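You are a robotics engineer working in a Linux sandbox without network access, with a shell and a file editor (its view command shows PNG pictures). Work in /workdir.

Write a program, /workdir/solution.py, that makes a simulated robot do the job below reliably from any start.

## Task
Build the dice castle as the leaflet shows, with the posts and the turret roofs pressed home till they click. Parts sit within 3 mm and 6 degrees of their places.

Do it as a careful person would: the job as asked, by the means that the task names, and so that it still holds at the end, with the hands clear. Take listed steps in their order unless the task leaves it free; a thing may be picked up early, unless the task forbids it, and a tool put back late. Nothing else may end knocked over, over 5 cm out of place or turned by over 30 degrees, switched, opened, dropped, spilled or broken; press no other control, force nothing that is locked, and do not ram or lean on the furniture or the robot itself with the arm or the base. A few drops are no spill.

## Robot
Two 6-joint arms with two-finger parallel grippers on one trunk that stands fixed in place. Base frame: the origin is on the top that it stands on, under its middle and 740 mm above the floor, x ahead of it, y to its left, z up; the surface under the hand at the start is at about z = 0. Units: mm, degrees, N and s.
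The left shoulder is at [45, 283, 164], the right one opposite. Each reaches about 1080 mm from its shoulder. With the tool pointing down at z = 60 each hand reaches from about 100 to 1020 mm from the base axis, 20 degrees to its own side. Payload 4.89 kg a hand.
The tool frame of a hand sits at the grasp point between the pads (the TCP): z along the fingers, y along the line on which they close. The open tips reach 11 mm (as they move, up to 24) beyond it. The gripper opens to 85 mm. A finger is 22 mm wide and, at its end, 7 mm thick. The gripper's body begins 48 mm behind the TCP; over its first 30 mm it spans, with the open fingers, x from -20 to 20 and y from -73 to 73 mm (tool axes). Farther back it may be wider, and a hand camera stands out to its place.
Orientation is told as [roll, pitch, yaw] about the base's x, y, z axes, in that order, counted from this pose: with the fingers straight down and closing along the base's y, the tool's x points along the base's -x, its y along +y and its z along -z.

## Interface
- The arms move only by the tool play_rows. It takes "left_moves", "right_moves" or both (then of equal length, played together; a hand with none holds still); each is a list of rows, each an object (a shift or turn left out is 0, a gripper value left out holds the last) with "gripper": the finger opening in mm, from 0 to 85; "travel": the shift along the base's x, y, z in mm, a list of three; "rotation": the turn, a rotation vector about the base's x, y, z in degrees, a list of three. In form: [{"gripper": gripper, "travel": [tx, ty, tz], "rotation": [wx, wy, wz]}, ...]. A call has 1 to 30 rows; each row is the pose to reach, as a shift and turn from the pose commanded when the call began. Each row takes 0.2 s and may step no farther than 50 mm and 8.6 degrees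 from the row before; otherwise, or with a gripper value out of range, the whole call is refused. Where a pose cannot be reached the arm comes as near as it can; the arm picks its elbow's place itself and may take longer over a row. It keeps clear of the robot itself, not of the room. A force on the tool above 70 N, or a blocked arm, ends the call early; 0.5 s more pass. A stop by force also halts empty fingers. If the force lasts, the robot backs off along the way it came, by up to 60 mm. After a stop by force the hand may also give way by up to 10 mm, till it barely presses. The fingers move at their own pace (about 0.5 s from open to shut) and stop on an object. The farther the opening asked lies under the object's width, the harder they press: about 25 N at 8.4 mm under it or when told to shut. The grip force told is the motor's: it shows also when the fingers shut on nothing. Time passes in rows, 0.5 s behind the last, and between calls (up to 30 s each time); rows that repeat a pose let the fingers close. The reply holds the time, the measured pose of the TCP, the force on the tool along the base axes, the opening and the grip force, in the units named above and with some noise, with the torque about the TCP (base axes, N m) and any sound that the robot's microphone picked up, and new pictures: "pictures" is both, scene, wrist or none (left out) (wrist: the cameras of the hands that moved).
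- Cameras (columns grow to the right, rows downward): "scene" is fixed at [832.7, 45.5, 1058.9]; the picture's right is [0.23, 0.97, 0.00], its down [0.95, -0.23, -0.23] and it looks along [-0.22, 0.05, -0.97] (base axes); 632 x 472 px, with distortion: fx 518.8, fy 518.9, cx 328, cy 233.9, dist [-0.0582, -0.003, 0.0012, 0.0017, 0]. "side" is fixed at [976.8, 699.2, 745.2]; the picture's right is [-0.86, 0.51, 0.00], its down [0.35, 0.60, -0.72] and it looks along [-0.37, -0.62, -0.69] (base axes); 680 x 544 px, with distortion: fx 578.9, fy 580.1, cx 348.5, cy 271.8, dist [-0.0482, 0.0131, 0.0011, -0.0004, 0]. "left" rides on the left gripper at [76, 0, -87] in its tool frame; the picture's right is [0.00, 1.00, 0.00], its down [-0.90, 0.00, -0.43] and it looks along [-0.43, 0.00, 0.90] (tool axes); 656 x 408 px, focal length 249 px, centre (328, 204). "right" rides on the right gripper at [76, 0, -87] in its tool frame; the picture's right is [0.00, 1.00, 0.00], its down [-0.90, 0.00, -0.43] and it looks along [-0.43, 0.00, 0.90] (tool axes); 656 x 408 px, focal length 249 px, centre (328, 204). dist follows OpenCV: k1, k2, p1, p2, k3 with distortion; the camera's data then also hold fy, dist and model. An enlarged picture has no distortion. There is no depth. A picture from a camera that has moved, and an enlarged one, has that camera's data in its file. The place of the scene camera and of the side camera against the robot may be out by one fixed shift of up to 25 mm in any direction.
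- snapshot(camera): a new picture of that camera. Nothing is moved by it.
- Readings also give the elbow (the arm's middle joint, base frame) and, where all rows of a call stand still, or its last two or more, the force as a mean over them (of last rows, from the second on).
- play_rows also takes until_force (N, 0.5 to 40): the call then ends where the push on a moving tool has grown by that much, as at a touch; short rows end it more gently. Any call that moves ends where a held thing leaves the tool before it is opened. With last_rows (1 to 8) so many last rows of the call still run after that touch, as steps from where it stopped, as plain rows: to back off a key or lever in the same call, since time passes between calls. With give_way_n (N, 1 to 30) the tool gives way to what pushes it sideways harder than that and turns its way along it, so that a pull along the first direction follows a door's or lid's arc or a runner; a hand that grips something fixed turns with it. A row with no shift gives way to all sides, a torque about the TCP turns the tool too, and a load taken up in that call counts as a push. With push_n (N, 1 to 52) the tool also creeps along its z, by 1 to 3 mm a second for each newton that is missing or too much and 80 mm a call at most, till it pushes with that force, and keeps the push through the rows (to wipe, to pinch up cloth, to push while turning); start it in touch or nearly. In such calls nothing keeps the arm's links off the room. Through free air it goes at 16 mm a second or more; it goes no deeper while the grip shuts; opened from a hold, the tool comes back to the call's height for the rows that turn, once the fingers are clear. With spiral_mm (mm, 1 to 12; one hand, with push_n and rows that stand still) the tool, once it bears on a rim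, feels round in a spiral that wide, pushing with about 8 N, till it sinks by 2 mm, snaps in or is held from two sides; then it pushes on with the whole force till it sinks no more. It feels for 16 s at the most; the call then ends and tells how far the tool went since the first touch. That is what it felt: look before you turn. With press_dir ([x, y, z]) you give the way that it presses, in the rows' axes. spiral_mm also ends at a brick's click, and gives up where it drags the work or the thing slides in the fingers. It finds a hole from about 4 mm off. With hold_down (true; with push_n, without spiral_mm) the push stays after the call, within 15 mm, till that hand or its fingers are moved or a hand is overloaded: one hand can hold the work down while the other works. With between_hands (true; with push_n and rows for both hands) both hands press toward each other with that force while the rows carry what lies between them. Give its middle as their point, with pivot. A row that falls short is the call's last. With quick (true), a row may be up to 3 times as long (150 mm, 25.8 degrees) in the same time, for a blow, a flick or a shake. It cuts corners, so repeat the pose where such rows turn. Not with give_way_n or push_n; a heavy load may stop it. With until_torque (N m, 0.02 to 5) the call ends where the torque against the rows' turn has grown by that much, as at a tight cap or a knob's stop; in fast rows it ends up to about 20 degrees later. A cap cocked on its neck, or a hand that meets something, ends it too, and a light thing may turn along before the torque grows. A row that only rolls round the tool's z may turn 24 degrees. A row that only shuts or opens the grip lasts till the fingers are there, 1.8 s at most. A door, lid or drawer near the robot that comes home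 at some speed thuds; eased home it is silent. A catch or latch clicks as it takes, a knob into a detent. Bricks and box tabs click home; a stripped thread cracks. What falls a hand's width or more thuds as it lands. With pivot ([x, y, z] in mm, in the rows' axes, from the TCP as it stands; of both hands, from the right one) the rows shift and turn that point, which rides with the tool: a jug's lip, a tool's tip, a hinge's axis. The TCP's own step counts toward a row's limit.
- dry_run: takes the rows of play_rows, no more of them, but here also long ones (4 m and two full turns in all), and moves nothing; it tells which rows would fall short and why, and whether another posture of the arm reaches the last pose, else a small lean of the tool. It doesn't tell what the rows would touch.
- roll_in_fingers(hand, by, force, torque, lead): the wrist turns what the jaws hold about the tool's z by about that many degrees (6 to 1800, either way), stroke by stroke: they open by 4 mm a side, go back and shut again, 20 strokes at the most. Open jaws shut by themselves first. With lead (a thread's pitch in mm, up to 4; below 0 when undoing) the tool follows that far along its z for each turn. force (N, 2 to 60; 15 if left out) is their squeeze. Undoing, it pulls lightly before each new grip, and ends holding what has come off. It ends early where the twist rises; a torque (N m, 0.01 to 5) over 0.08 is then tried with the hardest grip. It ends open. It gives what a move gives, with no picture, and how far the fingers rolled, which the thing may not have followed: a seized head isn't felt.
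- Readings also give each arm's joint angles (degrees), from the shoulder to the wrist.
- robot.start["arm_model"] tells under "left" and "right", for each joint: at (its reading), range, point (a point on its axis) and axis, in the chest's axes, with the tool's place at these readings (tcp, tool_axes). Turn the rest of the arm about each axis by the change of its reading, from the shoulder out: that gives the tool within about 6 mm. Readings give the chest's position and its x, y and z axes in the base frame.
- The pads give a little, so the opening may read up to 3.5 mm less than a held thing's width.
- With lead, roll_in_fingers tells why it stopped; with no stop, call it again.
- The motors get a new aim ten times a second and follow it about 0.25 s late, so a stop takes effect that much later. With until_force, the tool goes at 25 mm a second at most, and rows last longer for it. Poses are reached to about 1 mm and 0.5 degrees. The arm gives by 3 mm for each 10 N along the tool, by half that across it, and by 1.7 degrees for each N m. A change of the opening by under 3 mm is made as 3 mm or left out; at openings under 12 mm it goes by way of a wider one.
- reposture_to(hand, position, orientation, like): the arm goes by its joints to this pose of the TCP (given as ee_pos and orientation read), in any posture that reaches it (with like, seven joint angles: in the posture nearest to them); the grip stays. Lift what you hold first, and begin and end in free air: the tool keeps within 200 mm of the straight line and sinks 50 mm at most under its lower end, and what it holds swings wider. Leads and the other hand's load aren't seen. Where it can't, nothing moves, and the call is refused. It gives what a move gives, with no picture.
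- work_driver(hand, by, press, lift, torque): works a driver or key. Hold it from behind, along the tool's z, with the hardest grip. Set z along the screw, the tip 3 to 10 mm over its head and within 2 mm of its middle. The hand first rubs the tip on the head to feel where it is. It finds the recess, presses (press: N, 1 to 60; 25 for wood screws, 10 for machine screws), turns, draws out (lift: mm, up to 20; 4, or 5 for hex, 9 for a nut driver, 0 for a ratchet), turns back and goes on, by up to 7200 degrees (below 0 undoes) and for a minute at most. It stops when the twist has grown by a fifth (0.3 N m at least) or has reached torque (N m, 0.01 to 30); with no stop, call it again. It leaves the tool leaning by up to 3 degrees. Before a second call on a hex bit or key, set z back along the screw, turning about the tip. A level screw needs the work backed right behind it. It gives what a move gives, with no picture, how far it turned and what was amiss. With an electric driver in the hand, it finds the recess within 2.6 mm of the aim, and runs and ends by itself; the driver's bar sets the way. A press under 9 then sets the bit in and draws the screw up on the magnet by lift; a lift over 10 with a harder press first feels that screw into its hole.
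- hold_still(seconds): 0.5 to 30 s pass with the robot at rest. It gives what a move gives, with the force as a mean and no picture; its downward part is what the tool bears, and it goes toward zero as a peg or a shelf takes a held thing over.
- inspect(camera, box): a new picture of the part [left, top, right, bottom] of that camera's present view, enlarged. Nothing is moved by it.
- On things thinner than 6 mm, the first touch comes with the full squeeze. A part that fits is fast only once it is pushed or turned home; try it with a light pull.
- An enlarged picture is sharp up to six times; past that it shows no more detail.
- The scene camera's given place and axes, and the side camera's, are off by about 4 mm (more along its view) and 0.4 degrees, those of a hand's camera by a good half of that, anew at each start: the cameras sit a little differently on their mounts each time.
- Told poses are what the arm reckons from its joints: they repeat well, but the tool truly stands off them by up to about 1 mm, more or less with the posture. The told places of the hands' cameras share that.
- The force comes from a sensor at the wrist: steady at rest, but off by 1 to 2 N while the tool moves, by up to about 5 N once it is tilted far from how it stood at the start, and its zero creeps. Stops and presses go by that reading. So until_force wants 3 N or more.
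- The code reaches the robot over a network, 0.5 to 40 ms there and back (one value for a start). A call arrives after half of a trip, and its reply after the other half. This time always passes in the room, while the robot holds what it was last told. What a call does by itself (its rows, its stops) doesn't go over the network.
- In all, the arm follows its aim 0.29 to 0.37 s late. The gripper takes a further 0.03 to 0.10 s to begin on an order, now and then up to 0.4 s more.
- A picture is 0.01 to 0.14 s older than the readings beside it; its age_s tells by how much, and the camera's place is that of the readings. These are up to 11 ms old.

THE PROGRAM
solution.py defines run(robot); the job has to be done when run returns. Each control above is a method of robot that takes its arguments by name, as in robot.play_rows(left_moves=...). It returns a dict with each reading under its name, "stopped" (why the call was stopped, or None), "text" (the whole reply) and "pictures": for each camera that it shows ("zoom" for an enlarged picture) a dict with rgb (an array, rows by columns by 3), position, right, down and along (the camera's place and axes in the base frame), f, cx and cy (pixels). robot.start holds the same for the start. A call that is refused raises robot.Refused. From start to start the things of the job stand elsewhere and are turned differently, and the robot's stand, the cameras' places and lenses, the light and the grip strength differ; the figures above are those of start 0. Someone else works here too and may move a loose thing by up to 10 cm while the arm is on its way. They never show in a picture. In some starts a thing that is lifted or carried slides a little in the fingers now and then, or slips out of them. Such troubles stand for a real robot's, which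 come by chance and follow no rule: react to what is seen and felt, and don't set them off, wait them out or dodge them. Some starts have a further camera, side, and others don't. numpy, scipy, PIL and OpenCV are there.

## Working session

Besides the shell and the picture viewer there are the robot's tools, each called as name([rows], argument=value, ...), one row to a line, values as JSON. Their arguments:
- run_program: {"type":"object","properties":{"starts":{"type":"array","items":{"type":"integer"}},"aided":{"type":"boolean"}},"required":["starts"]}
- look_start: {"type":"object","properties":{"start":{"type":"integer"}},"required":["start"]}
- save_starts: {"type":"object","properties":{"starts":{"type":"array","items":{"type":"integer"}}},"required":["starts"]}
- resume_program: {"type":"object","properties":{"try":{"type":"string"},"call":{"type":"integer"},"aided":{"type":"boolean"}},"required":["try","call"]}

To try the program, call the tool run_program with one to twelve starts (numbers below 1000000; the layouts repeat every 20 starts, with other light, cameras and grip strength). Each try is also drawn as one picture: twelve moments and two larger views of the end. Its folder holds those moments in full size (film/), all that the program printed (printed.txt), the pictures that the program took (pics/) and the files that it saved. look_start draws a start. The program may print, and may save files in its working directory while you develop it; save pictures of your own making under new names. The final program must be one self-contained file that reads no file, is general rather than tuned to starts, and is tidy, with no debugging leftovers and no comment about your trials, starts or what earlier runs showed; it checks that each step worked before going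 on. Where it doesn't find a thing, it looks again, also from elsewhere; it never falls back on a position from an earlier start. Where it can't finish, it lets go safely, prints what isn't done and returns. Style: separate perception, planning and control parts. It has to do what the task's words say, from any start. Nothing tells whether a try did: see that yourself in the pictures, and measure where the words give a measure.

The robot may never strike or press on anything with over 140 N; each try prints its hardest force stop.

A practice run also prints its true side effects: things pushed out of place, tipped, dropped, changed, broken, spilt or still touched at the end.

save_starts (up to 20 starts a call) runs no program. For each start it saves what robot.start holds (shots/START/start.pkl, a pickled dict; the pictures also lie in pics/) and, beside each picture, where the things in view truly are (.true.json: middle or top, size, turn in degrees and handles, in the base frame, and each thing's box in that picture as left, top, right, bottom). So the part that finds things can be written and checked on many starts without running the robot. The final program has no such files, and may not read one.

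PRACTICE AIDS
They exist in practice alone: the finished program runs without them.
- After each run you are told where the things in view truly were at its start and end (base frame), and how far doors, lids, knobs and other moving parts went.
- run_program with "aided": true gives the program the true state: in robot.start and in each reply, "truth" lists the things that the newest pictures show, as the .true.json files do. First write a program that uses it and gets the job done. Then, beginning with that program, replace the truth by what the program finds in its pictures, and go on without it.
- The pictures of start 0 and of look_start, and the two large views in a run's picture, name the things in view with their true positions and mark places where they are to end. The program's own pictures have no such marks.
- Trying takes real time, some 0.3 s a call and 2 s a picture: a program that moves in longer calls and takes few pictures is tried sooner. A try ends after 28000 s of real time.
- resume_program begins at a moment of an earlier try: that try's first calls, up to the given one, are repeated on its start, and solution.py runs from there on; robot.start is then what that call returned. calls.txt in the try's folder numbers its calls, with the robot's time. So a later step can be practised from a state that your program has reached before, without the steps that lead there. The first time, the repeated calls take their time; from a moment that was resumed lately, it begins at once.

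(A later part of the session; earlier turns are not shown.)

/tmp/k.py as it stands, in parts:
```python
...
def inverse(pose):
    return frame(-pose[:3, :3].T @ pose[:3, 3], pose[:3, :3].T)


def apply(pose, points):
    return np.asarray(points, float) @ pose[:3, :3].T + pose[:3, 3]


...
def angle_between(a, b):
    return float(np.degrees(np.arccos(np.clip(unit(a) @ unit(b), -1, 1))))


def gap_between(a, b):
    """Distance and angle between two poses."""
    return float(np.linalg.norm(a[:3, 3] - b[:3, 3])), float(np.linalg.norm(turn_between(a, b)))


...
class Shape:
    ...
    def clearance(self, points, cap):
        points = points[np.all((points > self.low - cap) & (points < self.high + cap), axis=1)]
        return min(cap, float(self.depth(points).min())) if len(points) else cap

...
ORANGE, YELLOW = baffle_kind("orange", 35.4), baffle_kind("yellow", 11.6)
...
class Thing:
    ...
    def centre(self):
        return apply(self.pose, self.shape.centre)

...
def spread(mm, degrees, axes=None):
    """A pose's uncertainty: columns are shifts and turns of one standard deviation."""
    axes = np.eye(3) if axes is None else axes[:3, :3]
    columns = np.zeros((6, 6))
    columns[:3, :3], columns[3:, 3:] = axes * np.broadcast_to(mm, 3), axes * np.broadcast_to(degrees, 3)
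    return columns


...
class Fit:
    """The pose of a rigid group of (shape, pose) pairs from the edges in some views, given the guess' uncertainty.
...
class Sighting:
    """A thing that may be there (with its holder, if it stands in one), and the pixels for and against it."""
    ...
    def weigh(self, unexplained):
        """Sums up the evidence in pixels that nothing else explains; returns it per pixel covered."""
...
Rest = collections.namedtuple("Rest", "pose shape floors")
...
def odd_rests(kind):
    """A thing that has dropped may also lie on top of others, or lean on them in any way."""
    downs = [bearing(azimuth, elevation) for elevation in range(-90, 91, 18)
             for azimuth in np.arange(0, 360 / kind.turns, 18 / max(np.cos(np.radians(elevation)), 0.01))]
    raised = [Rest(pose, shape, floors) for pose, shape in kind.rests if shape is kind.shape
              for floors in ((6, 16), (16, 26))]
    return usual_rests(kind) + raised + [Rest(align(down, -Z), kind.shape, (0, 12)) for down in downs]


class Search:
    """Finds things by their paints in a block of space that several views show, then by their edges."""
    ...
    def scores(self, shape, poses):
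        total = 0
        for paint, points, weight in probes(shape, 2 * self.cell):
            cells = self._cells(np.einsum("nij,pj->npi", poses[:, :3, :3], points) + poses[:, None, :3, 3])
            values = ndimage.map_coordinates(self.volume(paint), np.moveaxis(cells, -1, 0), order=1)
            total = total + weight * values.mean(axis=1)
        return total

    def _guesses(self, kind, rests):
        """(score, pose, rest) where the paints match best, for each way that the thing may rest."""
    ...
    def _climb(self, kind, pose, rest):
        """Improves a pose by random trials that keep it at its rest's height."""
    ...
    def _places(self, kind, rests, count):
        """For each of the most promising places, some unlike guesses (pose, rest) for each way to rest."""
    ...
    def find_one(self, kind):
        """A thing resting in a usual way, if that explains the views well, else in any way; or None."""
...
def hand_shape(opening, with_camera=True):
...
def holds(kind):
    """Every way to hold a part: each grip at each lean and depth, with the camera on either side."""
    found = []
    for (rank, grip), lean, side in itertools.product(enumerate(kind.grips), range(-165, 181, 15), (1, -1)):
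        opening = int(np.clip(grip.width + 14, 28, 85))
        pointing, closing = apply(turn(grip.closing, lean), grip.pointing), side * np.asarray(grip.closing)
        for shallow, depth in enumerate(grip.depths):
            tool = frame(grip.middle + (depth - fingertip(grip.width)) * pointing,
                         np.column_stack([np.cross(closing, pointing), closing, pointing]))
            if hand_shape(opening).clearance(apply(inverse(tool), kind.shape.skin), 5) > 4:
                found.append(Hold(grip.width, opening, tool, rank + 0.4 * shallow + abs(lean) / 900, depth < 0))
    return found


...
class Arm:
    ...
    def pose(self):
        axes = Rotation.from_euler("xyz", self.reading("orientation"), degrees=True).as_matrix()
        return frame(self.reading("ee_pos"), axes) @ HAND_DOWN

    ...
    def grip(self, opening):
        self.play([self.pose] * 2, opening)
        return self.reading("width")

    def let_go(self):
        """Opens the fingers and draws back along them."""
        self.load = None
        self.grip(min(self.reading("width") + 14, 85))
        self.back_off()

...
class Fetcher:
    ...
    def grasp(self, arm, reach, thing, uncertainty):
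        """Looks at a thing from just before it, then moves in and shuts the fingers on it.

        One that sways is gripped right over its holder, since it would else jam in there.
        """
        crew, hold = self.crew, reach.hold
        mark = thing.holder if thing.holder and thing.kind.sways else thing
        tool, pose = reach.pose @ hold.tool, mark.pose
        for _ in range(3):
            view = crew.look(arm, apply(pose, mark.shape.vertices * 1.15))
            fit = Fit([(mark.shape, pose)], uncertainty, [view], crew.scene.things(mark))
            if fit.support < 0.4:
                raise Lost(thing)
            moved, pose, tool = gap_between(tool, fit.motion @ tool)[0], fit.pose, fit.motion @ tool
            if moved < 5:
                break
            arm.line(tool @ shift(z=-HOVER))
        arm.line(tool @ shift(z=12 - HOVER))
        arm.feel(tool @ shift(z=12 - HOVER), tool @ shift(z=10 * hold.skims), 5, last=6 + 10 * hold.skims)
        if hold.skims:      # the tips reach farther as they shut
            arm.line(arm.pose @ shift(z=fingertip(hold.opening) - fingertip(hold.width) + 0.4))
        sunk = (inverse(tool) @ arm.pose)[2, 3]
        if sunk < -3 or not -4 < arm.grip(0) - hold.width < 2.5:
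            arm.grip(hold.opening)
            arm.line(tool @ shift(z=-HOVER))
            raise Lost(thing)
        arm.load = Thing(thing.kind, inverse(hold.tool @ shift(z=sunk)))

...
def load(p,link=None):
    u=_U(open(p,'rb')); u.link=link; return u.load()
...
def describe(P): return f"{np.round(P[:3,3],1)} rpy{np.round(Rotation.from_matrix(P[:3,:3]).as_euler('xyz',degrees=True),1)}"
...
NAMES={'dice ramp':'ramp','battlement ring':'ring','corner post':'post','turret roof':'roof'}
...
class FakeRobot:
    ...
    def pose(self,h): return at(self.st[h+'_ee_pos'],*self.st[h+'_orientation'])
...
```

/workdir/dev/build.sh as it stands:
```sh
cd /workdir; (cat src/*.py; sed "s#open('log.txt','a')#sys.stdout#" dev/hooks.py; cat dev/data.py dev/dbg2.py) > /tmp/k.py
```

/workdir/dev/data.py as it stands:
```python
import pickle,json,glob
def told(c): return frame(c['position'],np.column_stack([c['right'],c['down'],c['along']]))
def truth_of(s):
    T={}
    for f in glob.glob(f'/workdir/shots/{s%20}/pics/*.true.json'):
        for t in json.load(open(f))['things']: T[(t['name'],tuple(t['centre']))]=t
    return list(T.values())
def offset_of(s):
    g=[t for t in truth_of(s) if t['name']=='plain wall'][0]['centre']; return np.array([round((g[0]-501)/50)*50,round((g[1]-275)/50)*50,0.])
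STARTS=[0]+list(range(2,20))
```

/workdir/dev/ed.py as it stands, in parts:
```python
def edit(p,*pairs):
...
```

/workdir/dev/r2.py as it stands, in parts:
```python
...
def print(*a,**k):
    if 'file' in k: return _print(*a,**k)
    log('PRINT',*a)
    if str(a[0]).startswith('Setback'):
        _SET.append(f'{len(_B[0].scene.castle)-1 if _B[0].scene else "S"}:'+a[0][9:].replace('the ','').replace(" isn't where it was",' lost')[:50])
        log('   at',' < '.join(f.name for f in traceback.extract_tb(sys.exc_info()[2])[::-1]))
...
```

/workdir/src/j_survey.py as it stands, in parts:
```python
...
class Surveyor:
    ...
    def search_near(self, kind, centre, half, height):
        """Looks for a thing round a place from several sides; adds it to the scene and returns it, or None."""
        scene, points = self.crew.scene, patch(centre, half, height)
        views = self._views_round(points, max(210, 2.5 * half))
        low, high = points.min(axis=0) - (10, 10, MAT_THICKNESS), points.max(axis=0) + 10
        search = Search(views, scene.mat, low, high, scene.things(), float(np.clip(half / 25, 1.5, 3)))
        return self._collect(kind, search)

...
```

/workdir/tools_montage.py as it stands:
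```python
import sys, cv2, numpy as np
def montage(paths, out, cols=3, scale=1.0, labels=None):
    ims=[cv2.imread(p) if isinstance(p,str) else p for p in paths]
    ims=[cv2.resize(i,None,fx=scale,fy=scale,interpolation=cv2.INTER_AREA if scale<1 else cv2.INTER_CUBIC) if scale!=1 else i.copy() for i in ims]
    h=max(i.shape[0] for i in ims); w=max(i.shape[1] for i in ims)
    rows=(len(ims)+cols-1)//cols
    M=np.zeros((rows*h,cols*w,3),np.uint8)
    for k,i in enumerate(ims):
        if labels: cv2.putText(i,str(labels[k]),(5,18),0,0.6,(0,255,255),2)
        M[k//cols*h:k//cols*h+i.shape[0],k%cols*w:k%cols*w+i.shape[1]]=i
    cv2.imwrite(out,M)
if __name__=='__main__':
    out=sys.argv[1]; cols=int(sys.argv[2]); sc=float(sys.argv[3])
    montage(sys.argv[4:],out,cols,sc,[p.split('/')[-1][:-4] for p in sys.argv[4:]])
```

```bash
cd /workdir; cat src/d_fit.py; grep -E "STEP|DROP|PRINT|search " runs/042_start98/log.txt | tail -40 | cut -c1-220
```

```text
# ======================================================================================
# Perception: pictures, and fitting a shape to their edges
# ======================================================================================

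# Each paint from lit to shaded, as log(red/green), log(blue/green) and log brightness against the mat's colour,
# with how far a colour may stray from that line.
PAINTS = {
    "mat": ([(0.10, 0.06, 0.4), (0.0, 0.03, 0.0), (-0.4, 0.0, -0.9)], 0.10),
    "wood": ([(0.69, 0.01, 0.9), (0.81, -0.20, 0.25), (0.93, -0.38, -0.3)], 0.045),
    "pale": ([(0.52, 0.26, 1.0), (0.61, 0.12, 0.55), (0.66, 0.05, -0.1)], 0.055),
    "grey": ([(0.53, 0.35, 0.4), (0.54, 0.34, -0.4)], 0.06),
    "dark": ([(0.55, 0.33, -0.5), (0.58, 0.28, -2.2)], 0.17),
    "brown": ([(0.88, -0.03, 0.15), (1.10, -0.30, -0.6), (1.30, -0.60, -1.5)], 0.07),
    "orange": ([(1.08, -0.35, 0.4), (1.27, -1.0, -0.25), (1.5, -1.6, -0.9)], 0.11),
    "yellow": ([(0.66, -0.6, 0.65), (0.72, -1.25, 0.0), (0.8, -1.7, -0.7)], 0.13),
    "red": ([(1.6, 0.05, -0.1), (2.2, 0.07, -0.8), (2.5, 0.0, -1.6)], 0.16),
    "felt": ([(1.1, 0.26, 0.1), (1.95, 0.36, -1.1)], 0.08),
    "blue": ([(0.1, 0.72, 0.2), (-0.9, 1.1, -1.0)], 0.18),
}
LOOKS_LIKE = {"pale": {"pale": 1, "wood": 0.42, "grey": 0.3}, "paper": {"pale": 1, "grey": 1},
              "grey": {"grey": 1, "dark": 1}, "brown": {"brown": 1, "red": 0.6, "orange": 0.3}}


def log_colours(rgb):
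    return np.log(rgb.astype(np.float32) + 4)


def mat_colour(pictures):
    """The mat's colour as a camera shows it, which tells that camera's gain and colour cast."""
    colours = np.vstack([log_colours(picture["rgb"][::3, ::3]).reshape(-1, 3) for picture in pictures])
    green = (colours[:, 1] > colours[:, 0] + 0.3) & (colours[:, 1] > colours[:, 2] + 0.08) & (colours[:, 1] > 3.6)
    return np.median(colours[green], axis=0) if green.sum() > 300 else np.log([72, 125, 95])


class Palette:
    """A table from colours to the chance that they show each paint."""

    LOW, STEP, COUNT = np.array([-1.4, -2.0, -2.6]), np.array([0.03, 0.03, 0.12]), (150, 120, 34)
    SCALE = np.array([1, 1, 0.35])      # brightness varies more than hue

    def __init__(self):
        grid = np.float32((self.LOW + np.indices(self.COUNT, np.int16).reshape(3, -1).T * self.STEP) * self.SCALE)
        chances = {}
        for name, (line, stray) in PAINTS.items():
            line, miss = np.float32(np.array(line) * self.SCALE), np.inf
            for a, b in zip(line, line[1:]):
                nearest = a + np.clip((grid - a) @ (b - a) / np.sum((b - a) ** 2), 0, 1)[:, None] * (b - a)
                miss = np.minimum(miss, np.sum((grid - nearest) ** 2, axis=1))
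            chances[name] = (1 + miss / (6 * stray ** 2)) ** -4 / stray
        total = sum(chances.values()) + 0.01
        self.tables = {name: np.float16(sum(share * chances[paint] for paint, share in shares.items()) / total)
                       for name, shares in ({name: {name: 1} for name in PAINTS} | LOOKS_LIKE).items()}

    def entries(self, rgb, mat):
        colours = cv2.GaussianBlur(log_colours(rgb), (0, 0), 0.6) - np.float32(mat)
        features = colours @ np.float32([[1, 0, 1 / 3], [-1, -1, 1 / 3], [0, 1, 1 / 3]])
        index = np.rint((features - self.LOW) / self.STEP).astype(int)
        return np.int32(np.ravel_multi_index(tuple(np.moveaxis(index, -1, 0)), self.COUNT, mode="clip"))


PALETTE = Palette()


def covered(points, eye, screens):
    """Which points some (shape, pose) pairs hide from the eye."""
    hidden = np.zeros(len(points), bool)
    for shape, pose in screens:
        back = inverse(pose)
        hidden[~hidden] = shape.hides(apply(back, points[~hidden]), apply(back, eye))
    return hidden


class View:
    """A picture with its camera's pose, the mat's colour in it, and the solid things known to stand in its way."""

    def __init__(self, picture, camera, mat, screens=()):
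        self.rgb, self.camera, self.mat, self.screens = picture["rgb"], camera, mat, list(screens)
        self.focal = picture["f"]
        self.middle = np.array([picture["cx"], picture["cy"]]) - 0.5
        self.size = np.array(self.rgb.shape[1::-1])
        self._slopes = {}

    def project(self, points):
        local = apply(inverse(self.camera), points)
        return self.middle + self.focal * local[..., :2] / np.maximum(local[..., 2:], 1.0)

    def contains(self, pixels, border=0):
        return np.all((pixels >= border) & (pixels <= self.size - 1 - border), axis=-1)

    def screened(self, points, others=()):
        """Which points the hands or the given (shape, pose) pairs cover."""
        return covered(points, self.camera[:3, 3], [*self.screens, *others])

    def slopes(self, blur):
        """Colour gradients along x and y at a scale, and the level of their noise."""
        if blur not in self._slopes:
            image = cv2.GaussianBlur(np.log(self.rgb.astype(np.float32) + 25), (0, 0), blur)
            dx, dy = (cv2.Sobel(image, cv2.CV_32F, i, 1 - i, scale=blur / 8) for i in (1, 0))
            self._slopes[blur] = dx, dy, float(np.median(np.linalg.norm(dx[::4, ::4], axis=2))) + 0.002
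        return self._slopes[blur]

    def entries(self):
        return PALETTE.entries(self.rgb, self.mat)

    def paint(self, name, where=np.s_[:]):
        """How well the pixels (or those at an index) match a paint, from 0 to 1."""
        return np.float32(PALETTE.tables[name][self.entries[where]])

    def outline(self, solid, pose):
        """The corners, in pixels, of the outline of as much of a solid as lies before the camera."""
        points = apply(pose, solid.vertices)
        ahead = lambda points: apply(inverse(self.camera), points)[:, 2] > 10
        if not ahead(points).all():
            points = apply(pose, np.linspace(*np.array(solid.edges).transpose(1, 0, 2)[:2], 8)).reshape(-1, 3)
            points = points[ahead(points)]
        return cv2.convexHull(np.float32(self.project(points)))[:, 0] if len(points) > 2 else np.zeros((0, 2))

    def open_pixels(self):
        """1 where no screen covers the picture, else 0."""
        mask = np.ones(self.rgb.shape[:2], np.uint8)
        for outline in (self.outline(solid, pose) for shape, pose in self.screens for solid in shape.solids):
            if len(outline):
                cv2.fillConvexPoly(mask, np.int32(outline), 0)
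        return mask

    def homography(self, corner, cell):
        """From the cells of a level grid with that corner to pixels."""
        lens = np.array([[self.focal, 0, self.middle[0]], [0, self.focal, self.middle[1]], [0, 0, 1]])
        return lens @ inverse(self.camera)[:3] @ np.column_stack([(cell, 0, 0, 0), (0, cell, 0, 0), (*corner, 1)])


def sample(image, pixels):
    pixels = np.asarray(pixels, np.float32)
    grid = pixels.reshape(len(pixels), -1, 2)
    values = cv2.remap(image, grid[..., 0], grid[..., 1], cv2.INTER_LINEAR, borderMode=cv2.BORDER_REPLICATE)
    return values.reshape(pixels.shape[:-1] + image.shape[2:])


def spread(mm, degrees, axes=None):
    """A pose's uncertainty: columns are shifts and turns of one standard deviation."""
    axes = np.eye(3) if axes is None else axes[:3, :3]
    columns = np.zeros((6, 6))
    columns[:3, :3], columns[3:, 3:] = axes * np.broadcast_to(mm, 3), axes * np.broadcast_to(degrees, 3)
    return columns


def nudged(pose, twist, pivot):
    return shift(*(pivot + twist[:3])) @ turn(twist[3:]) @ shift(*-pivot) @ pose


class EdgeMatches:
    """The visible edge points of a posed shape in a view, each with the picture's edges near it."""

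    CANDIDATES = 4

    def __init__(self, shape, pose, view, others, most):
        self.view, edges = view, shape.edges
        eye = apply(inverse(pose), view.camera[:3, 3])
        sight = eye - edges.point
        faces = np.sum(sight * edges.left, axis=1), np.sum(sight * edges.right, axis=1)
        wanted = np.where(edges.rounded, faces[0] * faces[1] <= 0, np.maximum(*faces) > 0)
        wanted &= np.abs(np.sum(unit(sight) * edges.along, axis=1)) < 0.97
        wanted &= view.contains(view.project(apply(pose, edges.point)), 3)
        index = np.flatnonzero(wanted)
        index = index[::len(index) // (2 * most) + 1]
        index = index[~shape.hides(edges.point[index], eye)]
        index = index[~view.screened(apply(pose, edges.point[index]), others)]
        self.count, self.local, self.paints = len(index), edges.point[index], edges.paint[index]
        self.points = apply(pose, self.local)
        self.pixels = view.project(self.points)
        step = lambda directions: view.project(self.points + 0.1 * directions @ pose[:3, :3].T) - self.pixels
        self.normals = unit(step(edges.along[index]))[:, ::-1] * (1, -1)
        self.normals *= np.where(np.sum(step(edges.inward[index]) * self.normals, axis=1) > 0, 1, -1)[:, None]
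        # How many pixels a point moves across its edge for a millimetre along each base axis.
        self.pull = np.stack([np.sum((view.project(self.points + 0.01 * axis) - self.pixels) * self.normals, axis=1)
                              for axis in (X, Y, Z)], axis=1) * 100

    def jacobian(self, pivot):
        return np.hstack([self.pull, np.radians(np.cross(self.points - pivot, self.pull))])

    def search(self, reach):
        """Finds the edges within reach (pixels) that have the part's paint on their inner side."""
        self.blur = blur = 1 if reach <= 16 else 2 if reach <= 36 else 4
        offsets = np.arange(-int(reach / blur) - 1, int(reach / blur) + 2) * float(blur)
        pixels = self.pixels[:, None] + offsets[:, None] * self.normals[:, None]
        dx, dy, noise = self.view.slopes(blur)
        dx, dy, (nx, ny) = sample(dx, pixels), sample(dy, pixels), self.normals.T[:, :, None, None]
        across, along = np.linalg.norm(dx * nx + dy * ny, axis=2), np.linalg.norm(dx * ny - dy * nx, axis=2)
        before, here, after = across[:, :-2], across[:, 1:-1], across[:, 2:]
        is_edge = (here > before) & (here >= after) & (here > 2.5 * noise) & (here > 1.8 * along[:, 1:-1])
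        strength = np.where(is_edge & self.view.contains(pixels[:, 1:-1], 1), here / (here + 6 * noise), 0)
        inner = pixels[:, 1:-1] + (1.5 + 1.5 * blur) * self.normals[:, None]
        inner = np.clip(np.rint(inner), 0, self.view.size - 1).astype(int)
        for name in set(self.paints):
            rows = self.paints == name
            strength[rows] *= 0.2 + 0.8 * self.view.paint(name, (inner[rows, :, 1], inner[rows, :, 0]))
        place = offsets[1:-1] + blur * (before - after) / np.minimum(2 * (before - 2 * here + after), -1e-9)
        best = np.argsort(-strength, axis=1)[:, :self.CANDIDATES]
        self.strength = np.take_along_axis(strength, best, 1)
        self.offsets = np.where(self.strength > 0, np.take_along_axis(place, best, 1), 1e3)


class Fit:
    """The pose of a rigid group of (shape, pose) pairs from the edges in some views, given the guess' uncertainty.

    pose is that of the first; support is the share of the visible edges that the pictures confirm.
    """

    STAGES = (1.0, 0.3, 0.08, 0.0)
    INDEPENDENT = 30        # the edge points of a view count as this many separate measurements

    def __init__(self, group, uncertainty, views, others=(), stages=STAGES, most=350, pivot=None):
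        group = [tuple(member) for member in group]
        self.pose, self.motion = group[0][1], np.eye(4)
        self.support = self.quality = 0.0
        self.covariance = uncertainty @ uncertainty.T
        pivot = apply(self.pose, group[0][0].centre) if pivot is None else pivot
        state, dice = np.zeros(6), np.random.default_rng(0)
        for scale in stages:
            moved = [(shape, self.motion @ pose) for shape, pose in group]
            found = [[EdgeMatches(shape, pose, view, [*moved[:i], *moved[i + 1:], *others], most)
                      for i, (shape, pose) in enumerate(moved)] for view in views]
            self.matches, weights = [], []
            for in_view in found:
                count = sum(matches.count for matches in in_view)
                self.matches += [matches for matches in in_view if matches.count and count >= 8]
                weights += [self.INDEPENDENT / max(count, 100)] * (count if count >= 8 else 0)
            if not self.matches:
                return
            slopes = [matches.jacobian(apply(self.motion, pivot)) @ uncertainty for matches in self.matches]
            for matches, slope in zip(self.matches, slopes):
                matches.search(np.clip(2.5 * scale * np.percentile(np.linalg.norm(slope, axis=1), 80), 5, 90))
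            self._slope, self._weight = np.vstack(slopes), np.array(weights)
            self._offsets = np.vstack([matches.offsets for matches in self.matches])
            self._strength = np.vstack([matches.strength for matches in self.matches])
            self._blur = np.concatenate([np.full(matches.count, matches.blur) for matches in self.matches])
            steps = [self._descend(start, state) for start in self._starts(scale, state, dice)]
            step = max(steps, key=lambda step: self._merit(step[None], state, 1.0)[0])
            state = state + step
            self.motion = nudged(np.eye(4), uncertainty @ state, pivot)
            self.pose = self.motion @ group[0][1]
        self.residuals, self.weights = self._nearest(step, 1.0)
        self.support = float(np.mean((np.abs(self.residuals) < 1.6) & (self.weights > 0.04)))
        self.quality = float(np.mean(self.weights))
        self.covariance = uncertainty @ np.linalg.inv(self._normal_matrix(self.weights)) @ uncertainty.T

    def _starts(self, scale, state, dice):
        """The standing pose and the most promising of many random ones near it."""
        starts = np.zeros((1, 6))
        if scale > 0:
            tries = dice.normal(size=(900, 6)) * scale * dice.uniform(0.4, 1.4, (900, 1))
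            for keep in (30, 5):
                tries = tries[np.argsort(-self._merit(tries, state, 2.5, stride=3))[:keep]]
                if keep > 5:
                    tries = np.repeat(tries, 20, axis=0) + dice.normal(size=(20 * keep, 6)) * scale * 0.25
            starts = np.vstack([starts, tries])
        return starts

    def _merit(self, steps, state, width, stride=1):
        rows = slice(None, None, stride)
        moved = (steps @ self._slope[rows].T).astype(np.float32)
        miss = (self._offsets[rows].astype(np.float32) - moved[..., None]) / (width * self._blur[rows, None])
        hit = np.max(self._strength[rows] / (1 + miss * miss), axis=2)
        return 6 * stride * hit @ self._weight[rows] - 0.5 * np.sum((state + steps) ** 2, axis=1)

    def _nearest(self, step, width):
        miss = self._offsets - (self._slope @ step)[:, None]
        weights = self._strength / (1 + (miss / (width * self._blur[:, None])) ** 2) ** 2
        rows, best = np.arange(len(miss)), np.argmax(weights, axis=1)
        return miss[rows, best], weights[rows, best]

    def _normal_matrix(self, weights):
        return np.eye(6) + self._slope.T @ (self._slope * (weights * self._weight * 4 / self._blur ** 2)[:, None])

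    def _descend(self, step, state):
        for width in (3, 2.5, 2, 1.5, 1.2, 1, 1, 1):
            miss, weights = self._nearest(step, width)
            push = self._slope.T @ (weights * self._weight * 4 / self._blur ** 2 * miss) - (state + step)
            step = step + np.linalg.solve(self._normal_matrix(weights), push)
        return step
[ 1765]    saved search 167
[ 1817]   search yellow baffle 8 views -> [635.3 284.8  48.7] rpy[  12.6   56.  -168.8] tilt 57 s0.38 truth-model [-3.3  1.5 33.2] tilt 15 turn None (23s)
[ 1817]    saved search 168
[ 1842]   search yellow baffle 3 views -> None (11s)
[ 1842]    saved search 169
[ 1842] PRINT Setback: the yellow baffle isn't where it was
[ 1868]   search yellow baffle 3 views -> None (10s)
[ 1868]    saved search 170
[ 1918]   search yellow baffle 8 views -> None (25s)
[ 1918]    saved search 171
[ 1969]   search yellow baffle 8 views -> [635.5 284.8  48.9] rpy[  15.2   55.2 -166.8] tilt 57 s0.42 truth-model [-3.3  2.1 32.9] tilt 15 turn None (22s)
[ 1969]    saved search 172
[ 1995]   search yellow baffle 3 views -> None (12s)
[ 1995]    saved search 173
[ 1995] PRINT Setback: the yellow baffle isn't where it was
[ 2023]   search yellow baffle 3 views -> [622.4 284.7  67. ] rpy[   8.4   61.2 -170.2] tilt 62 s0.35 truth-model [ 8.   0.6 15. ] tilt 15 turn None (10s)
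[ 2023]    saved search 174
[ 2047]   search yellow baffle 3 views -> None (11s)
[ 2047]    saved search 175
[ 2047] PRINT Setback: the yellow baffle isn't where it was
[ 2068]   search yellow baffle 3 views -> None (9s)
[ 2068]    saved search 176
[ 2108]   search yellow baffle 8 views -> [636.3 284.9  40.6] rpy[ 2.9 61.2  2.5] tilt 61 s0.46 truth-model [-4.8 -1.4 41.5] tilt 15 turn None (21s)
[ 2108]    saved search 177
[ 2134]   search yellow baffle 3 views -> None (12s)
[ 2134]    saved search 178
[ 2134] PRINT Setback: the yellow baffle isn't where it was
[ 2158]   search yellow baffle 3 views -> [629.6 284.9  58.4] rpy[ -1.2  45.  179.6] tilt 45 s0.40 truth-model [ 6.3 -1.1 23.1] tilt 15 turn None (10s)
[ 2158]    saved search 179
[ 2181]   search yellow baffle 3 views -> None (12s)
[ 2181]    saved search 180
[ 2181] PRINT Setback: the yellow baffle isn't where it was
[ 2208]   search yellow baffle 3 views -> None (11s)
[ 2208]    saved search 181
[ 2257]   search yellow baffle 8 views -> None (27s)
[ 2257]    saved search 182
[ 2310]   search yellow baffle 8 views -> None (26s)
[ 2310]    saved search 183
[ 2310] PRINT Setback: no yellow baffle is seen
[ 2310] PRINT Not done: yellow baffle, ring, roof, roof, roof, roof, banner, banner
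```

```bash
cd /workdir; sh dev/build.sh; cat dev/dbg2.py | head -80; grep -E "STEP|DROP|PRINT|search " runs/042_start98/log.txt | sed -n '/STEP 10/,$p' | head -12 | cut -c1-200;  grep -E "STEP|DROP|PRINT|search " runs/042_start88/log.txt | sed -n '/STEP 9/,$p' | head -16 | cut -c1-200
```

```text
import time,sys
sys.path.insert(0,'/workdir')
from tools_montage import montage
def rpy(r,p,y): return frame(axes=Rotation.from_euler('xyz',[r,p,y],degrees=True).as_matrix())@HAND_DOWN
def at(p,r=0,pi=0,y=0): return shift(*p)@rpy(r,pi,y)
def overlay(view,items,gamma=.8,scale=1):
    items=[tuple(i) for i in items]
    im=np.uint8(255*(view.rgb[...,::-1]/255.)**gamma).copy()
    if scale!=1: im=cv2.resize(im,None,fx=scale,fy=scale,interpolation=cv2.INTER_CUBIC)
    for k,(shape,pose) in enumerate(items):
        m=EdgeMatches(shape,pose,view,[i for j,i in enumerate(items) if j!=k],3000)
        if m.count==0: continue
        m.search(5)
        ok=np.any((np.abs(m.offsets)<1.6)&(m.strength>.1),axis=1)
        for p,o in zip(m.pixels,ok): cv2.circle(im,tuple(int(round(((v+.5)*scale-.5)*16)) for v in p),8,(0,255,0) if o else (255,0,255),-1,cv2.LINE_AA,4)
    return im
def describe(P): return f"{np.round(P[:3,3],1)} rpy{np.round(Rotation.from_matrix(P[:3,:3]).as_euler('xyz',degrees=True),1)}"
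COL=dict(brown=(19,69,139),red=(0,0,255),pale=(255,255,255),orange=(0,140,255),yellow=(0,220,220),blue=(255,0,0),grey=(128,128,128),felt=(255,0,255),mat=(0,120,0),wood=(140,140,0))
def classes(v): return np.uint8(np.clip(sum(v.paint(n)[...,None]*np.float32(c) for n,c in COL.items()),0,255)*(.5+.5*v.open_pixels[...,None]))
def survey_views(s):
    L=pickle.load(open(f'/workdir/runs/007_start{s}/log.pkl','rb'))[:-1]
    mats={h:mat_colour([l['pic'] for l in L if l['cam']==h]) for h in('left','right')}
    V=[]
    for l in L:
        h=l['cam']; T=at(l['st'][h+'_ee_pos'],*l['st'][h+'_orientation'])
        v=View(l['pic'],told(l['pic']),mats[h],[(hand_shape(85,False),T)]); v.side=h; v.tool=T; V.append(v)
    return V
NAMES={'dice ramp':'ramp','battlement ring':'ring','corner post':'post','turret roof':'roof'}
def check(things,s):
    """Only what is wrong or missing."""
    T=truth_of(s); out=[]; cnt=collections.Counter(t.kind.name for t in things); errs=[]
    for x in T:
        name=NAMES.get(x['name'],x['name']); c=[t for t in things if t.kind.name==name]
        if not c: out.append('MISSING '+name); continue
        t=min(c,key=lambda t:np.linalg.norm(x['centre']-t.centre)); e=t.centre-x['centre']; tilt=angle_between(t.pose[:3,2],Z)
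        errs.append(np.linalg.norm(e))
        if np.linalg.norm(e)>3.5 or abs(tilt-x['tilt'])>6: out.append(f"{name} e{np.round(e).astype(int)} t{tilt:.0f}/{x['tilt']}")
    out+=[f'{k.name} x{cnt[k.name]}' for k,n in collections.Counter(s.kind for s in STEPS).items() if k is not BASE and cnt[k.name]!=n]
    print(s,len(things),'med %.1f'%np.median(errs),' | '.join(out))
class FakeRobot:
    """Kinematic stand-in: rows are reached exactly; pictures are blank."""
    class Refused(Exception): pass
    def __init__(self,s):
        self.start=pickle.load(open(f'/workdir/shots/{s}/start.pkl','rb')); self.st=dict(self.start); self.n=0; self.t=0
    def pose(self,h): return at(self.st[h+'_ee_pos'],*self.st[h+'_orientation'])
    def play_rows(self,left_moves=None,right_moves=None,**o):
        self.st=dict(self.st); self.n+=1
        for h,rows in(('left',left_moves),('right',right_moves)):
            if not rows: continue
            assert len(rows)<=30
            P0=P=self.pose(h)
            for r in rows:
                Q=turn(r['rotation'])@P0; Q[:3,3]=P0[:3,3]+r['travel']
                mm,dg=gap_between(P,Q); assert mm<=50 and dg<=8.6,(mm,dg); P=Q
                if 'gripper' in r: self.st[h+'_width']=r['gripper']
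            self.t+=.5+.2*len(rows)
            self.st[h+'_ee_pos']=P[:3,3]; self.st[h+'_orientation']=Rotation.from_matrix((P@HAND_DOWN)[:3,:3]).as_euler('xyz',degrees=True)
        self.st['t']=self.t; self.st['stopped']=None
        return self.st
    def inspect(self,camera,box): return {'pictures':{'zoom':self.start['pictures'][camera]}}

def why(M,side,hold,pose,sc):
    tool=pose@hold.tool; room=M.room; out=[]
    def culprit(body):
        c={}
        for t in sc.things()+[sc.leaflet]:
            if np.linalg.norm(t.centre-apply(pose,M.kind.shape.centre))<3: continue
            c[t.kind.name]=min(c.get(t.kind.name,9),Room(sc.mat,None,[t],[]).gap(body,6))
        if Room(sc.mat,None,[],[]).gap(body,6)<1.4: return 'table/self'
        k=min(c,key=c.get); return k
    if room.gap_of(hand_shape(hold.width),tool,2)<1.4:
        c=apply(tool,hand_shape(hold.width).vertices)
        if np.min(c[:,2]-sc.mat.height(c))<.7: return 'table'
    for n,(opening,stop) in enumerate(((hold.opening,tool),(hold.opening,tool@shift(z=-HOVER)),(hold.width,shift(z=M.rise)@tool))):
        body=M.bodies[side].holding(opening).at(stop)
        if body is None: return 'reach'
        g=room.gap(body,6)
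        if g<1.4: return f'{n}{culprit(body)}{g:.0f}'
        out.append(room.brush(body))
    return f'ok b{max(out):.0f}'
[  738] STEP 10 yellow baffle
[  748] DROP yellow baffle [615.8 286.1 151.6] rpy[-0.1  3.8 -0.2]
[  749] PRINT Setback: the yellow baffle isn't where it was
[  768]   search yellow baffle 3 views -> [625.7 287.4  61.6] rpy[-22.   55.1 -21.7] tilt 58 s0.50 truth-model [ 4.7  0.7 20.1] tilt 15 turn None (11s)
[  768]    saved search 133
[  795]   search yellow baffle 3 views -> None (16s)
[  795]    saved search 134
[  795] PRINT Setback: the yellow baffle isn't where it was
[  817]   search yellow baffle 3 views -> None (11s)
[  817]    saved search 135
[  868]   search yellow baffle 8 views -> [636.  284.   41.4] rpy[-3.4 60.7 -2.1] tilt 61 s0.51 truth-model [-4.7  0.5 40.7] tilt 15 turn None (32s)
[  868]    saved search 136
[ 1565] STEP 9 orange baffle
[ 1581] DROP orange baffle [619.2 185.3 197. ] rpy[ -0.4  -0.  179.7]
[ 1582] PRINT Setback: the orange baffle isn't where it was
[ 1593] PRINT Setback: the orange baffle isn't where it was
[ 1613]   search orange baffle 3 views -> None (9s)
[ 1613]    saved search 137
[ 1666]   search orange baffle 8 views -> [764.5 618.5  70.9] rpy[ -65.7   36.1 -164.3] tilt 71 s0.40 truth-model [-168.4 -453.2   18. ] tilt 20 turn None (31s)
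[ 1666]    saved search 138
[ 1694]   search orange baffle 3 views -> None (7s)
[ 1694]    saved search 139
[ 1694] PRINT Setback: the orange baffle isn't where it was
[ 1729]   search orange baffle 3 views -> None (21s)
[ 1729]    saved search 140
[ 1790]   search orange baffle 8 views -> [751.6 650.1  36.7] rpy[ 140.8  -14.2 -154.4] tilt 139 s0.41 truth-model [-163.8 -450.7   15.1] tilt 20 turn None (27s)
[ 1790]    saved search 141
[ 1820]   search orange baffle 3 views -> None (10s)
```

```bash
cd /workdir; cat > /tmp/v1.py <<'E'
exec(open('/tmp/k.py').read())
rows=[]
for f in ('runs/042_start98/search133.pkl','runs/042_start98/search134.pkl','runs/042_start88/search137.pkl'):
    V,lo,hi,cell,known,mat,wanted,T=load(f)
    print(f,lo.round(),hi.round(),cell,[ (t['centre'],t['tilt'],t.get('size')) for t in T if t['name']==list(wanted)[0].name])
    rows.append(np.hstack([v.rgb[...,::-1] for v in V[:3]]))
cv2.imwrite('/tmp/a.png',np.vstack(rows))
E
python3 /tmp/v1.py
```

```text
runs/042_start98/search133.pkl [476. 131.   0.] [787. 441.  76.] 3.0 [([631.0, 284.0, 63.0], 15, [54.0, 43.0, 41.0])]
runs/042_start98/search134.pkl [564. 221.   0.] [689. 346.  93.] 2.088811984042884 [([631.0, 284.0, 63.0], 15, [54.0, 43.0, 41.0])]
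runs/042_start88/search137.pkl [440.  23.   0.] [765. 347.  81.] 3.0 [([583.0, 182.0, 72.0], 20, [54.0, 43.0, 65.0])]
```

View /tmp/a.png

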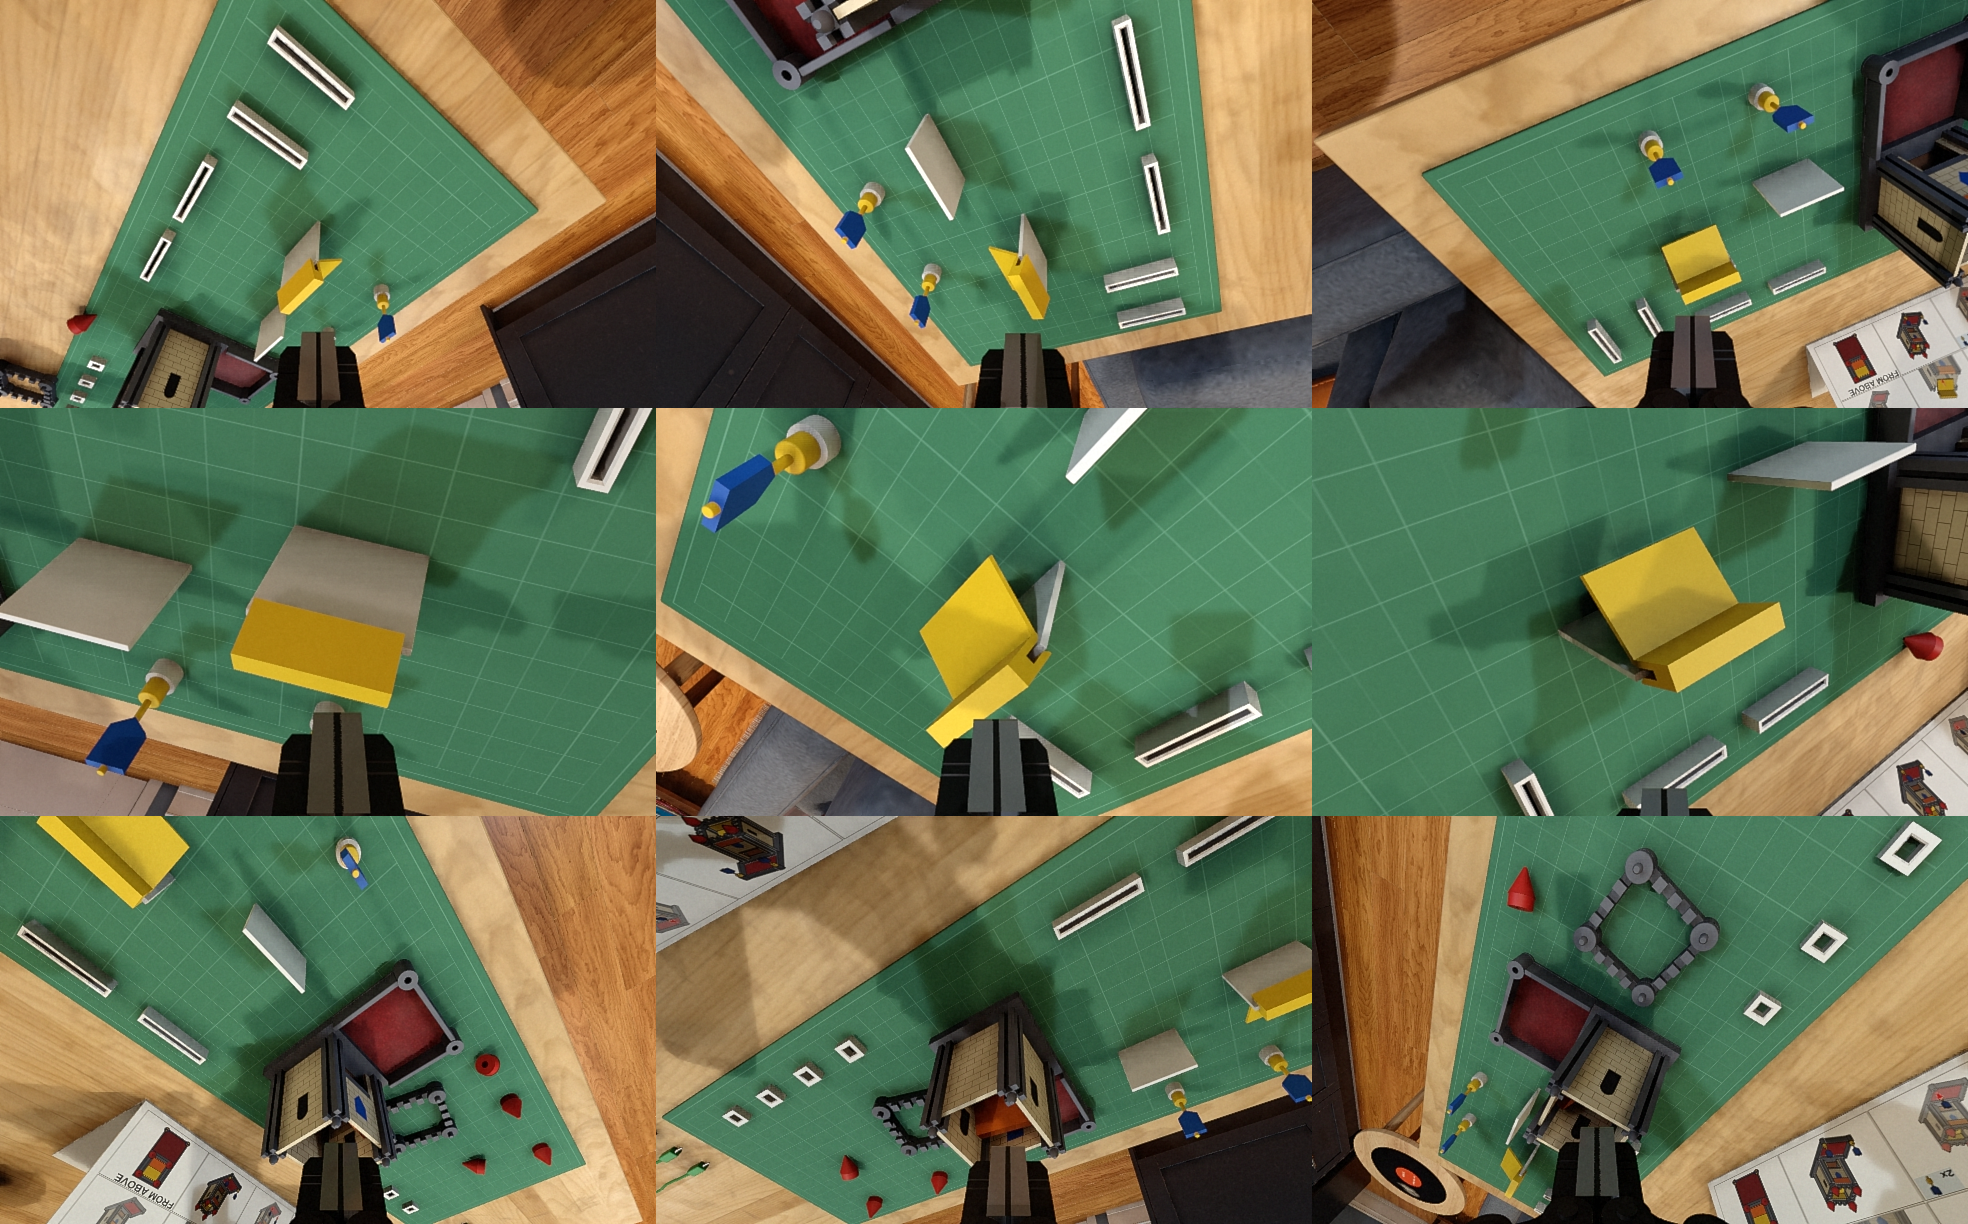

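```bash
cd /workdir; for d in runs/0[23]*; do f=$d/log.txt; [ -f $f ] || continue; grep -q DROP $f && continue; grep -B1 -E " at check_load" $f | grep -v '^--' | paste - - | sed -E "s/\[ *[0-9]+\]//g; s/PRINT Setback: the //; s/isn't where it was//; s/ < (_mount|mount|persist|run|_take|_play)//g" | sed "s#^#$(basename $d) #" | cut -c1-150; done | awk '!s[$0]++' | head -70
```

```text
022_start23  post 	    at check_load < play < follow < travel < insert
024_start30  plain wall 	    at check_load < play < follow < travel < insert
024_start44  roof 	    at check_load < play < follow < travel < insert
031_start57  roof 	    at check_load < play < feel < set_down < fetch
031_start60  window wall 	    at check_load < play < line < take < fetch
031_start60  roof 	    at check_load < play < follow < travel < set_down < fetch
035_start65  yellow baffle 	    at check_load < play < follow < travel < insert
036_start68  ramp 	    at check_load < play < follow < travel < insert
036_start68  roof 	    at check_load < play < follow < travel < set_down < fetch
038_start75  roof 	    at check_load < play < follow < travel < insert
038_start80  banner 	    at check_load < play < line < take < fetch
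```

```bash
cd /workdir; cat > /tmp/e.py <<'E'
exec(open('/workdir/dev/ed.py').read())
edit('g_choose.py',
("""            if hand_shape(opening).clearance(apply(inverse(tool), kind.shape.skin), 5) > 4:
""","""            is_square = depth >= 0 or lean % 180 == 0       # leaning tips that barely reach would slip off
            if is_square and hand_shape(opening).clearance(apply(inverse(tool), kind.shape.skin), 5) > 4:
"""))
edit('k_fetch.py',
("if sunk < -3 or not -4 < arm.grip(0) - hold.width < 2.5:","if sunk < -3 or not arm.shut_on(hold.width):"))
edit('h_control.py',
('''    def let_go(self):
''','''    def shut_on(self, width):
        """Tells whether the fingers get hold of something that wide.

        On a wide thing they first shut only part way, since tips that miss it would reach on into the mat.
        """
        return all(-4 < self.grip(opening) - width < 2.5 for opening in ((width - 9, 0) if width > 30 else (0,)))

    def let_go(self):
'''))
edit('e_find.py',
('''    """A thing that has dropped may also lie on top of others, or lean on them in any way."""''',
 '''    """A thing that has dropped may also lie on top of others, lean on them in any way, or be caught high up."""'''),
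("""              for floors in ((6, 16), (16, 26))]
""","""              for floors in ((6, 16), (16, 26))]
    raised += [Rest(np.eye(4), kind.shape, (floor, floor + 12)) for floor in range(26, 140, 12)]
"""))
edit('j_survey.py',
("points.max(axis=0) + 10\n","points.max(axis=0) + (10, 10, 100)\n"))
E
python3 /tmp/e.py; sh dev/build.sh
cat > /tmp/s1.py <<'E'
exec(open('/tmp/k.py').read())
import glob
for f in sys.argv[1:]:
    V,lo,hi,cell,known,mat,wanted,T=load(f); kind=list(wanted)[0]
    hi=hi+(0,0,90*(len(V)<=3)); t=time.time()
    s=Search(V,mat,lo,hi,known,cell).find_one(kind)
    c=[x for x in T or [] if NAMES.get(x['name'],x['name'])==kind.name]
    if s and c:
        x=min(c,key=lambda x:np.linalg.norm(x['centre']-s.thing.centre)); r=f"e{np.round(x['centre']-s.thing.centre).astype(int)} tilt {angle_between(s.thing.pose[:3,2],Z):.0f}/{x['tilt']} s{s.support:.2f} {'stands' if s.stands else ''}"
    else: r=str(s and (s.thing.centre.round(),round(s.support,2)))+f' truth {[x["centre"] for x in c]}'
    print(f[5:],kind.name,len(V),r,f'{time.time()-t:.0f}s',flush=True)
E
(python3 /tmp/s1.py runs/042_start98/search13{3,4,5,6}.pkl > /tmp/o1.txt 2>&1 &  python3 /tmp/s1.py runs/042_start98/search13{7,8,9}.pkl runs/042_start88/search137.pkl > /tmp/o2.txt 2>&1; wait); cat /tmp/o1.txt /tmp/o2.txt
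```

```text
042_start98/search133.pkl yellow baffle 3 e[ 5  1 19] tilt 59/15 s0.50  10s
042_start98/search134.pkl yellow baffle 3 None truth [[631.0, 284.0, 63.0]] 12s
042_start98/search135.pkl yellow baffle 3 None truth [[631.0, 284.0, 63.0]] 9s
042_start98/search136.pkl yellow baffle 8 e[-5  1 41] tilt 61/15 s0.51  24s
042_start98/search137.pkl yellow baffle 3 e[0 0 0] tilt 15/15 s0.85  11s
042_start98/search138.pkl yellow baffle 3 e[ 6  1 22] tilt 44/15 s0.39  11s
042_start98/search139.pkl yellow baffle 3 None truth [[631.0, 284.0, 63.0]] 11s
042_start88/search137.pkl orange baffle 3 None truth [[583.0, 182.0, 72.0]] 9s
```

```bash
cd /workdir; cat > /tmp/s2.py <<'E'
exec(open('/tmp/k.py').read())
V,lo,hi,cell,known,mat,wanted,T=load('runs/042_start98/search137.pkl'); kind=YELLOW
true=Search(V,mat,lo,hi+(0,0,90),known,cell).find_one(kind).thing.pose
print(describe(true), apply(true,kind.shape.vertices)[:,2].min())
for n in (134,133):
    V,lo,hi,cell,known,mat,wanted,T=load(f'runs/042_start98/search{n}.pkl')
    S=Search(V,mat,lo,hi+(0,0,90),known,cell)
    print('true score',S.scores(kind.shape,true[None]), Fit([(kind.shape,true)],spread(2,3),V,known).support, Sighting(Thing(kind,true),kind.shape,V).weigh(S.masks))
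    P=S._places(kind,odd_rests(kind),5)
    print([len(p) for p in P])
    R=[]
    for pose,rest in P[0]:
        c=S._climb(kind,pose,rest); s=Sighting(Thing(kind,c),rest.shape,V); s.weigh(S.masks)
        R.append((round(s.worth),rest.floors,np.round(gap_between(c,true)),S.scores(kind.shape,np.array([pose,c])).round(2),rest.shape is not kind.shape))
    for r in sorted(R,key=lambda r:-r[0])[:8]: print(r)
    for sc,pose,rest in S._guesses(kind,odd_rests(kind))[:600]:
        if gap_between(pose,true)[1]<30: print('  near',round(sc,2),rest.floors,np.round(gap_between(pose,true)))
E
python3 /tmp/s2.py
```

```text
[617.8 284.4  76.5] rpy[-0.5 15.2  0. ] 37.061130957991324
true score [0.54357344] 0.9388020833333334 0.582667952945543
[50, 1]
(13980, (0, 12), array([ 32., 178.]), array([0.54, 0.58]), False)
(13936, (0, 12), array([ 47., 146.]), array([0.58, 0.6 ]), False)
(13714, (0, 12), array([ 45., 139.]), array([0.58, 0.61]), False)
(13322, (16, 26), array([ 38., 104.]), array([0.58, 0.6 ]), False)
(12961, (0, 12), array([ 45., 149.]), array([0.53, 0.54]), False)
(12413, (0, 12), array([ 26., 168.]), array([0.59, 0.62]), False)
(12405, (0, 12), array([ 23., 108.]), array([0.54, 0.54]), False)
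(12293, (0, 12), array([27., 80.]), array([0.55, 0.57]), False)
  near 0.52 (0, 12) [23. 25.]
  near 0.52 (0, 12) [23. 23.]
  near 0.52 (0, 12) [23. 24.]
  near 0.5 (38, 50) [ 6. 18.]
  near 0.49 (38, 50) [ 8. 15.]
  near 0.49 (0, 12) [24. 24.]
  near 0.48 (0, 12) [25. 29.]
true score [0.66638234] 0.8217821782178217 0.5783964755821636
[50, 44, 2, 1]
(2740, (16, 26), array([ 34., 161.]), array([0.5 , 0.56]), False)
(2667, (16, 26), array([ 36., 163.]), array([0.58, 0.62]), False)
(2615, (16, 26), array([33., 99.]), array([0.52, 0.55]), False)
(2571, (0, 12), array([ 26., 172.]), array([0.57, 0.59]), False)
(2534, (0, 12), array([ 42., 154.]), array([0.5 , 0.59]), False)
(2477, (0, 12), array([ 15., 173.]), array([0.5 , 0.54]), False)
(2439, (0, 12), array([18., 41.]), array([0.53, 0.56]), False)
(2387, (0, 12), array([16., 43.]), array([0.5 , 0.55]), False)
  near 0.49 (0, 12) [30. 16.]
  near 0.49 (0, 12) [21. 27.]
  near 0.48 (0, 12) [22. 24.]
  near 0.47 (26, 38) [17. 15.]
  near 0.46 (38, 50) [ 7. 15.]
  near 0.46 (0, 12) [22. 30.]
  near 0.45 (26, 38) [15. 20.]
  near 0.45 (38, 50) [15. 20.]
  near 0.45 (26, 38) [15. 30.]
  near 0.44 (0, 12) [31. 19.]
  near 0.44 (6, 6) [15. 19.]
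  near 0.44 (0, 12) [22. 25.]
  near 0.44 (38, 50) [17. 30.]
  near 0.44 (0, 12) [31. 13.]
  near 0.43 (0, 12) [22. 26.]
  near 0.43 (0, 12) [26. 23.]
  near 0.43 (6, 6) [15. 15.]
  near 0.43 (0, 12) [24. 25.]
  near 0.42 (0, 12) [31. 20.]
  near 0.42 (0, 12) [32. 21.]
  near 0.42 (0, 12) [32. 27.]
  near 0.42 (0, 12) [28. 24.]
  near 0.42 (0, 12) [33. 13.]
  near 0.41 (6, 6) [13. 19.]
  near 0.41 (0, 12) [33. 26.]
  near 0.41 (0, 12) [29. 25.]
  near 0.41 (0, 12) [34. 25.]
  near 0.41 (0, 12) [32. 26.]
```

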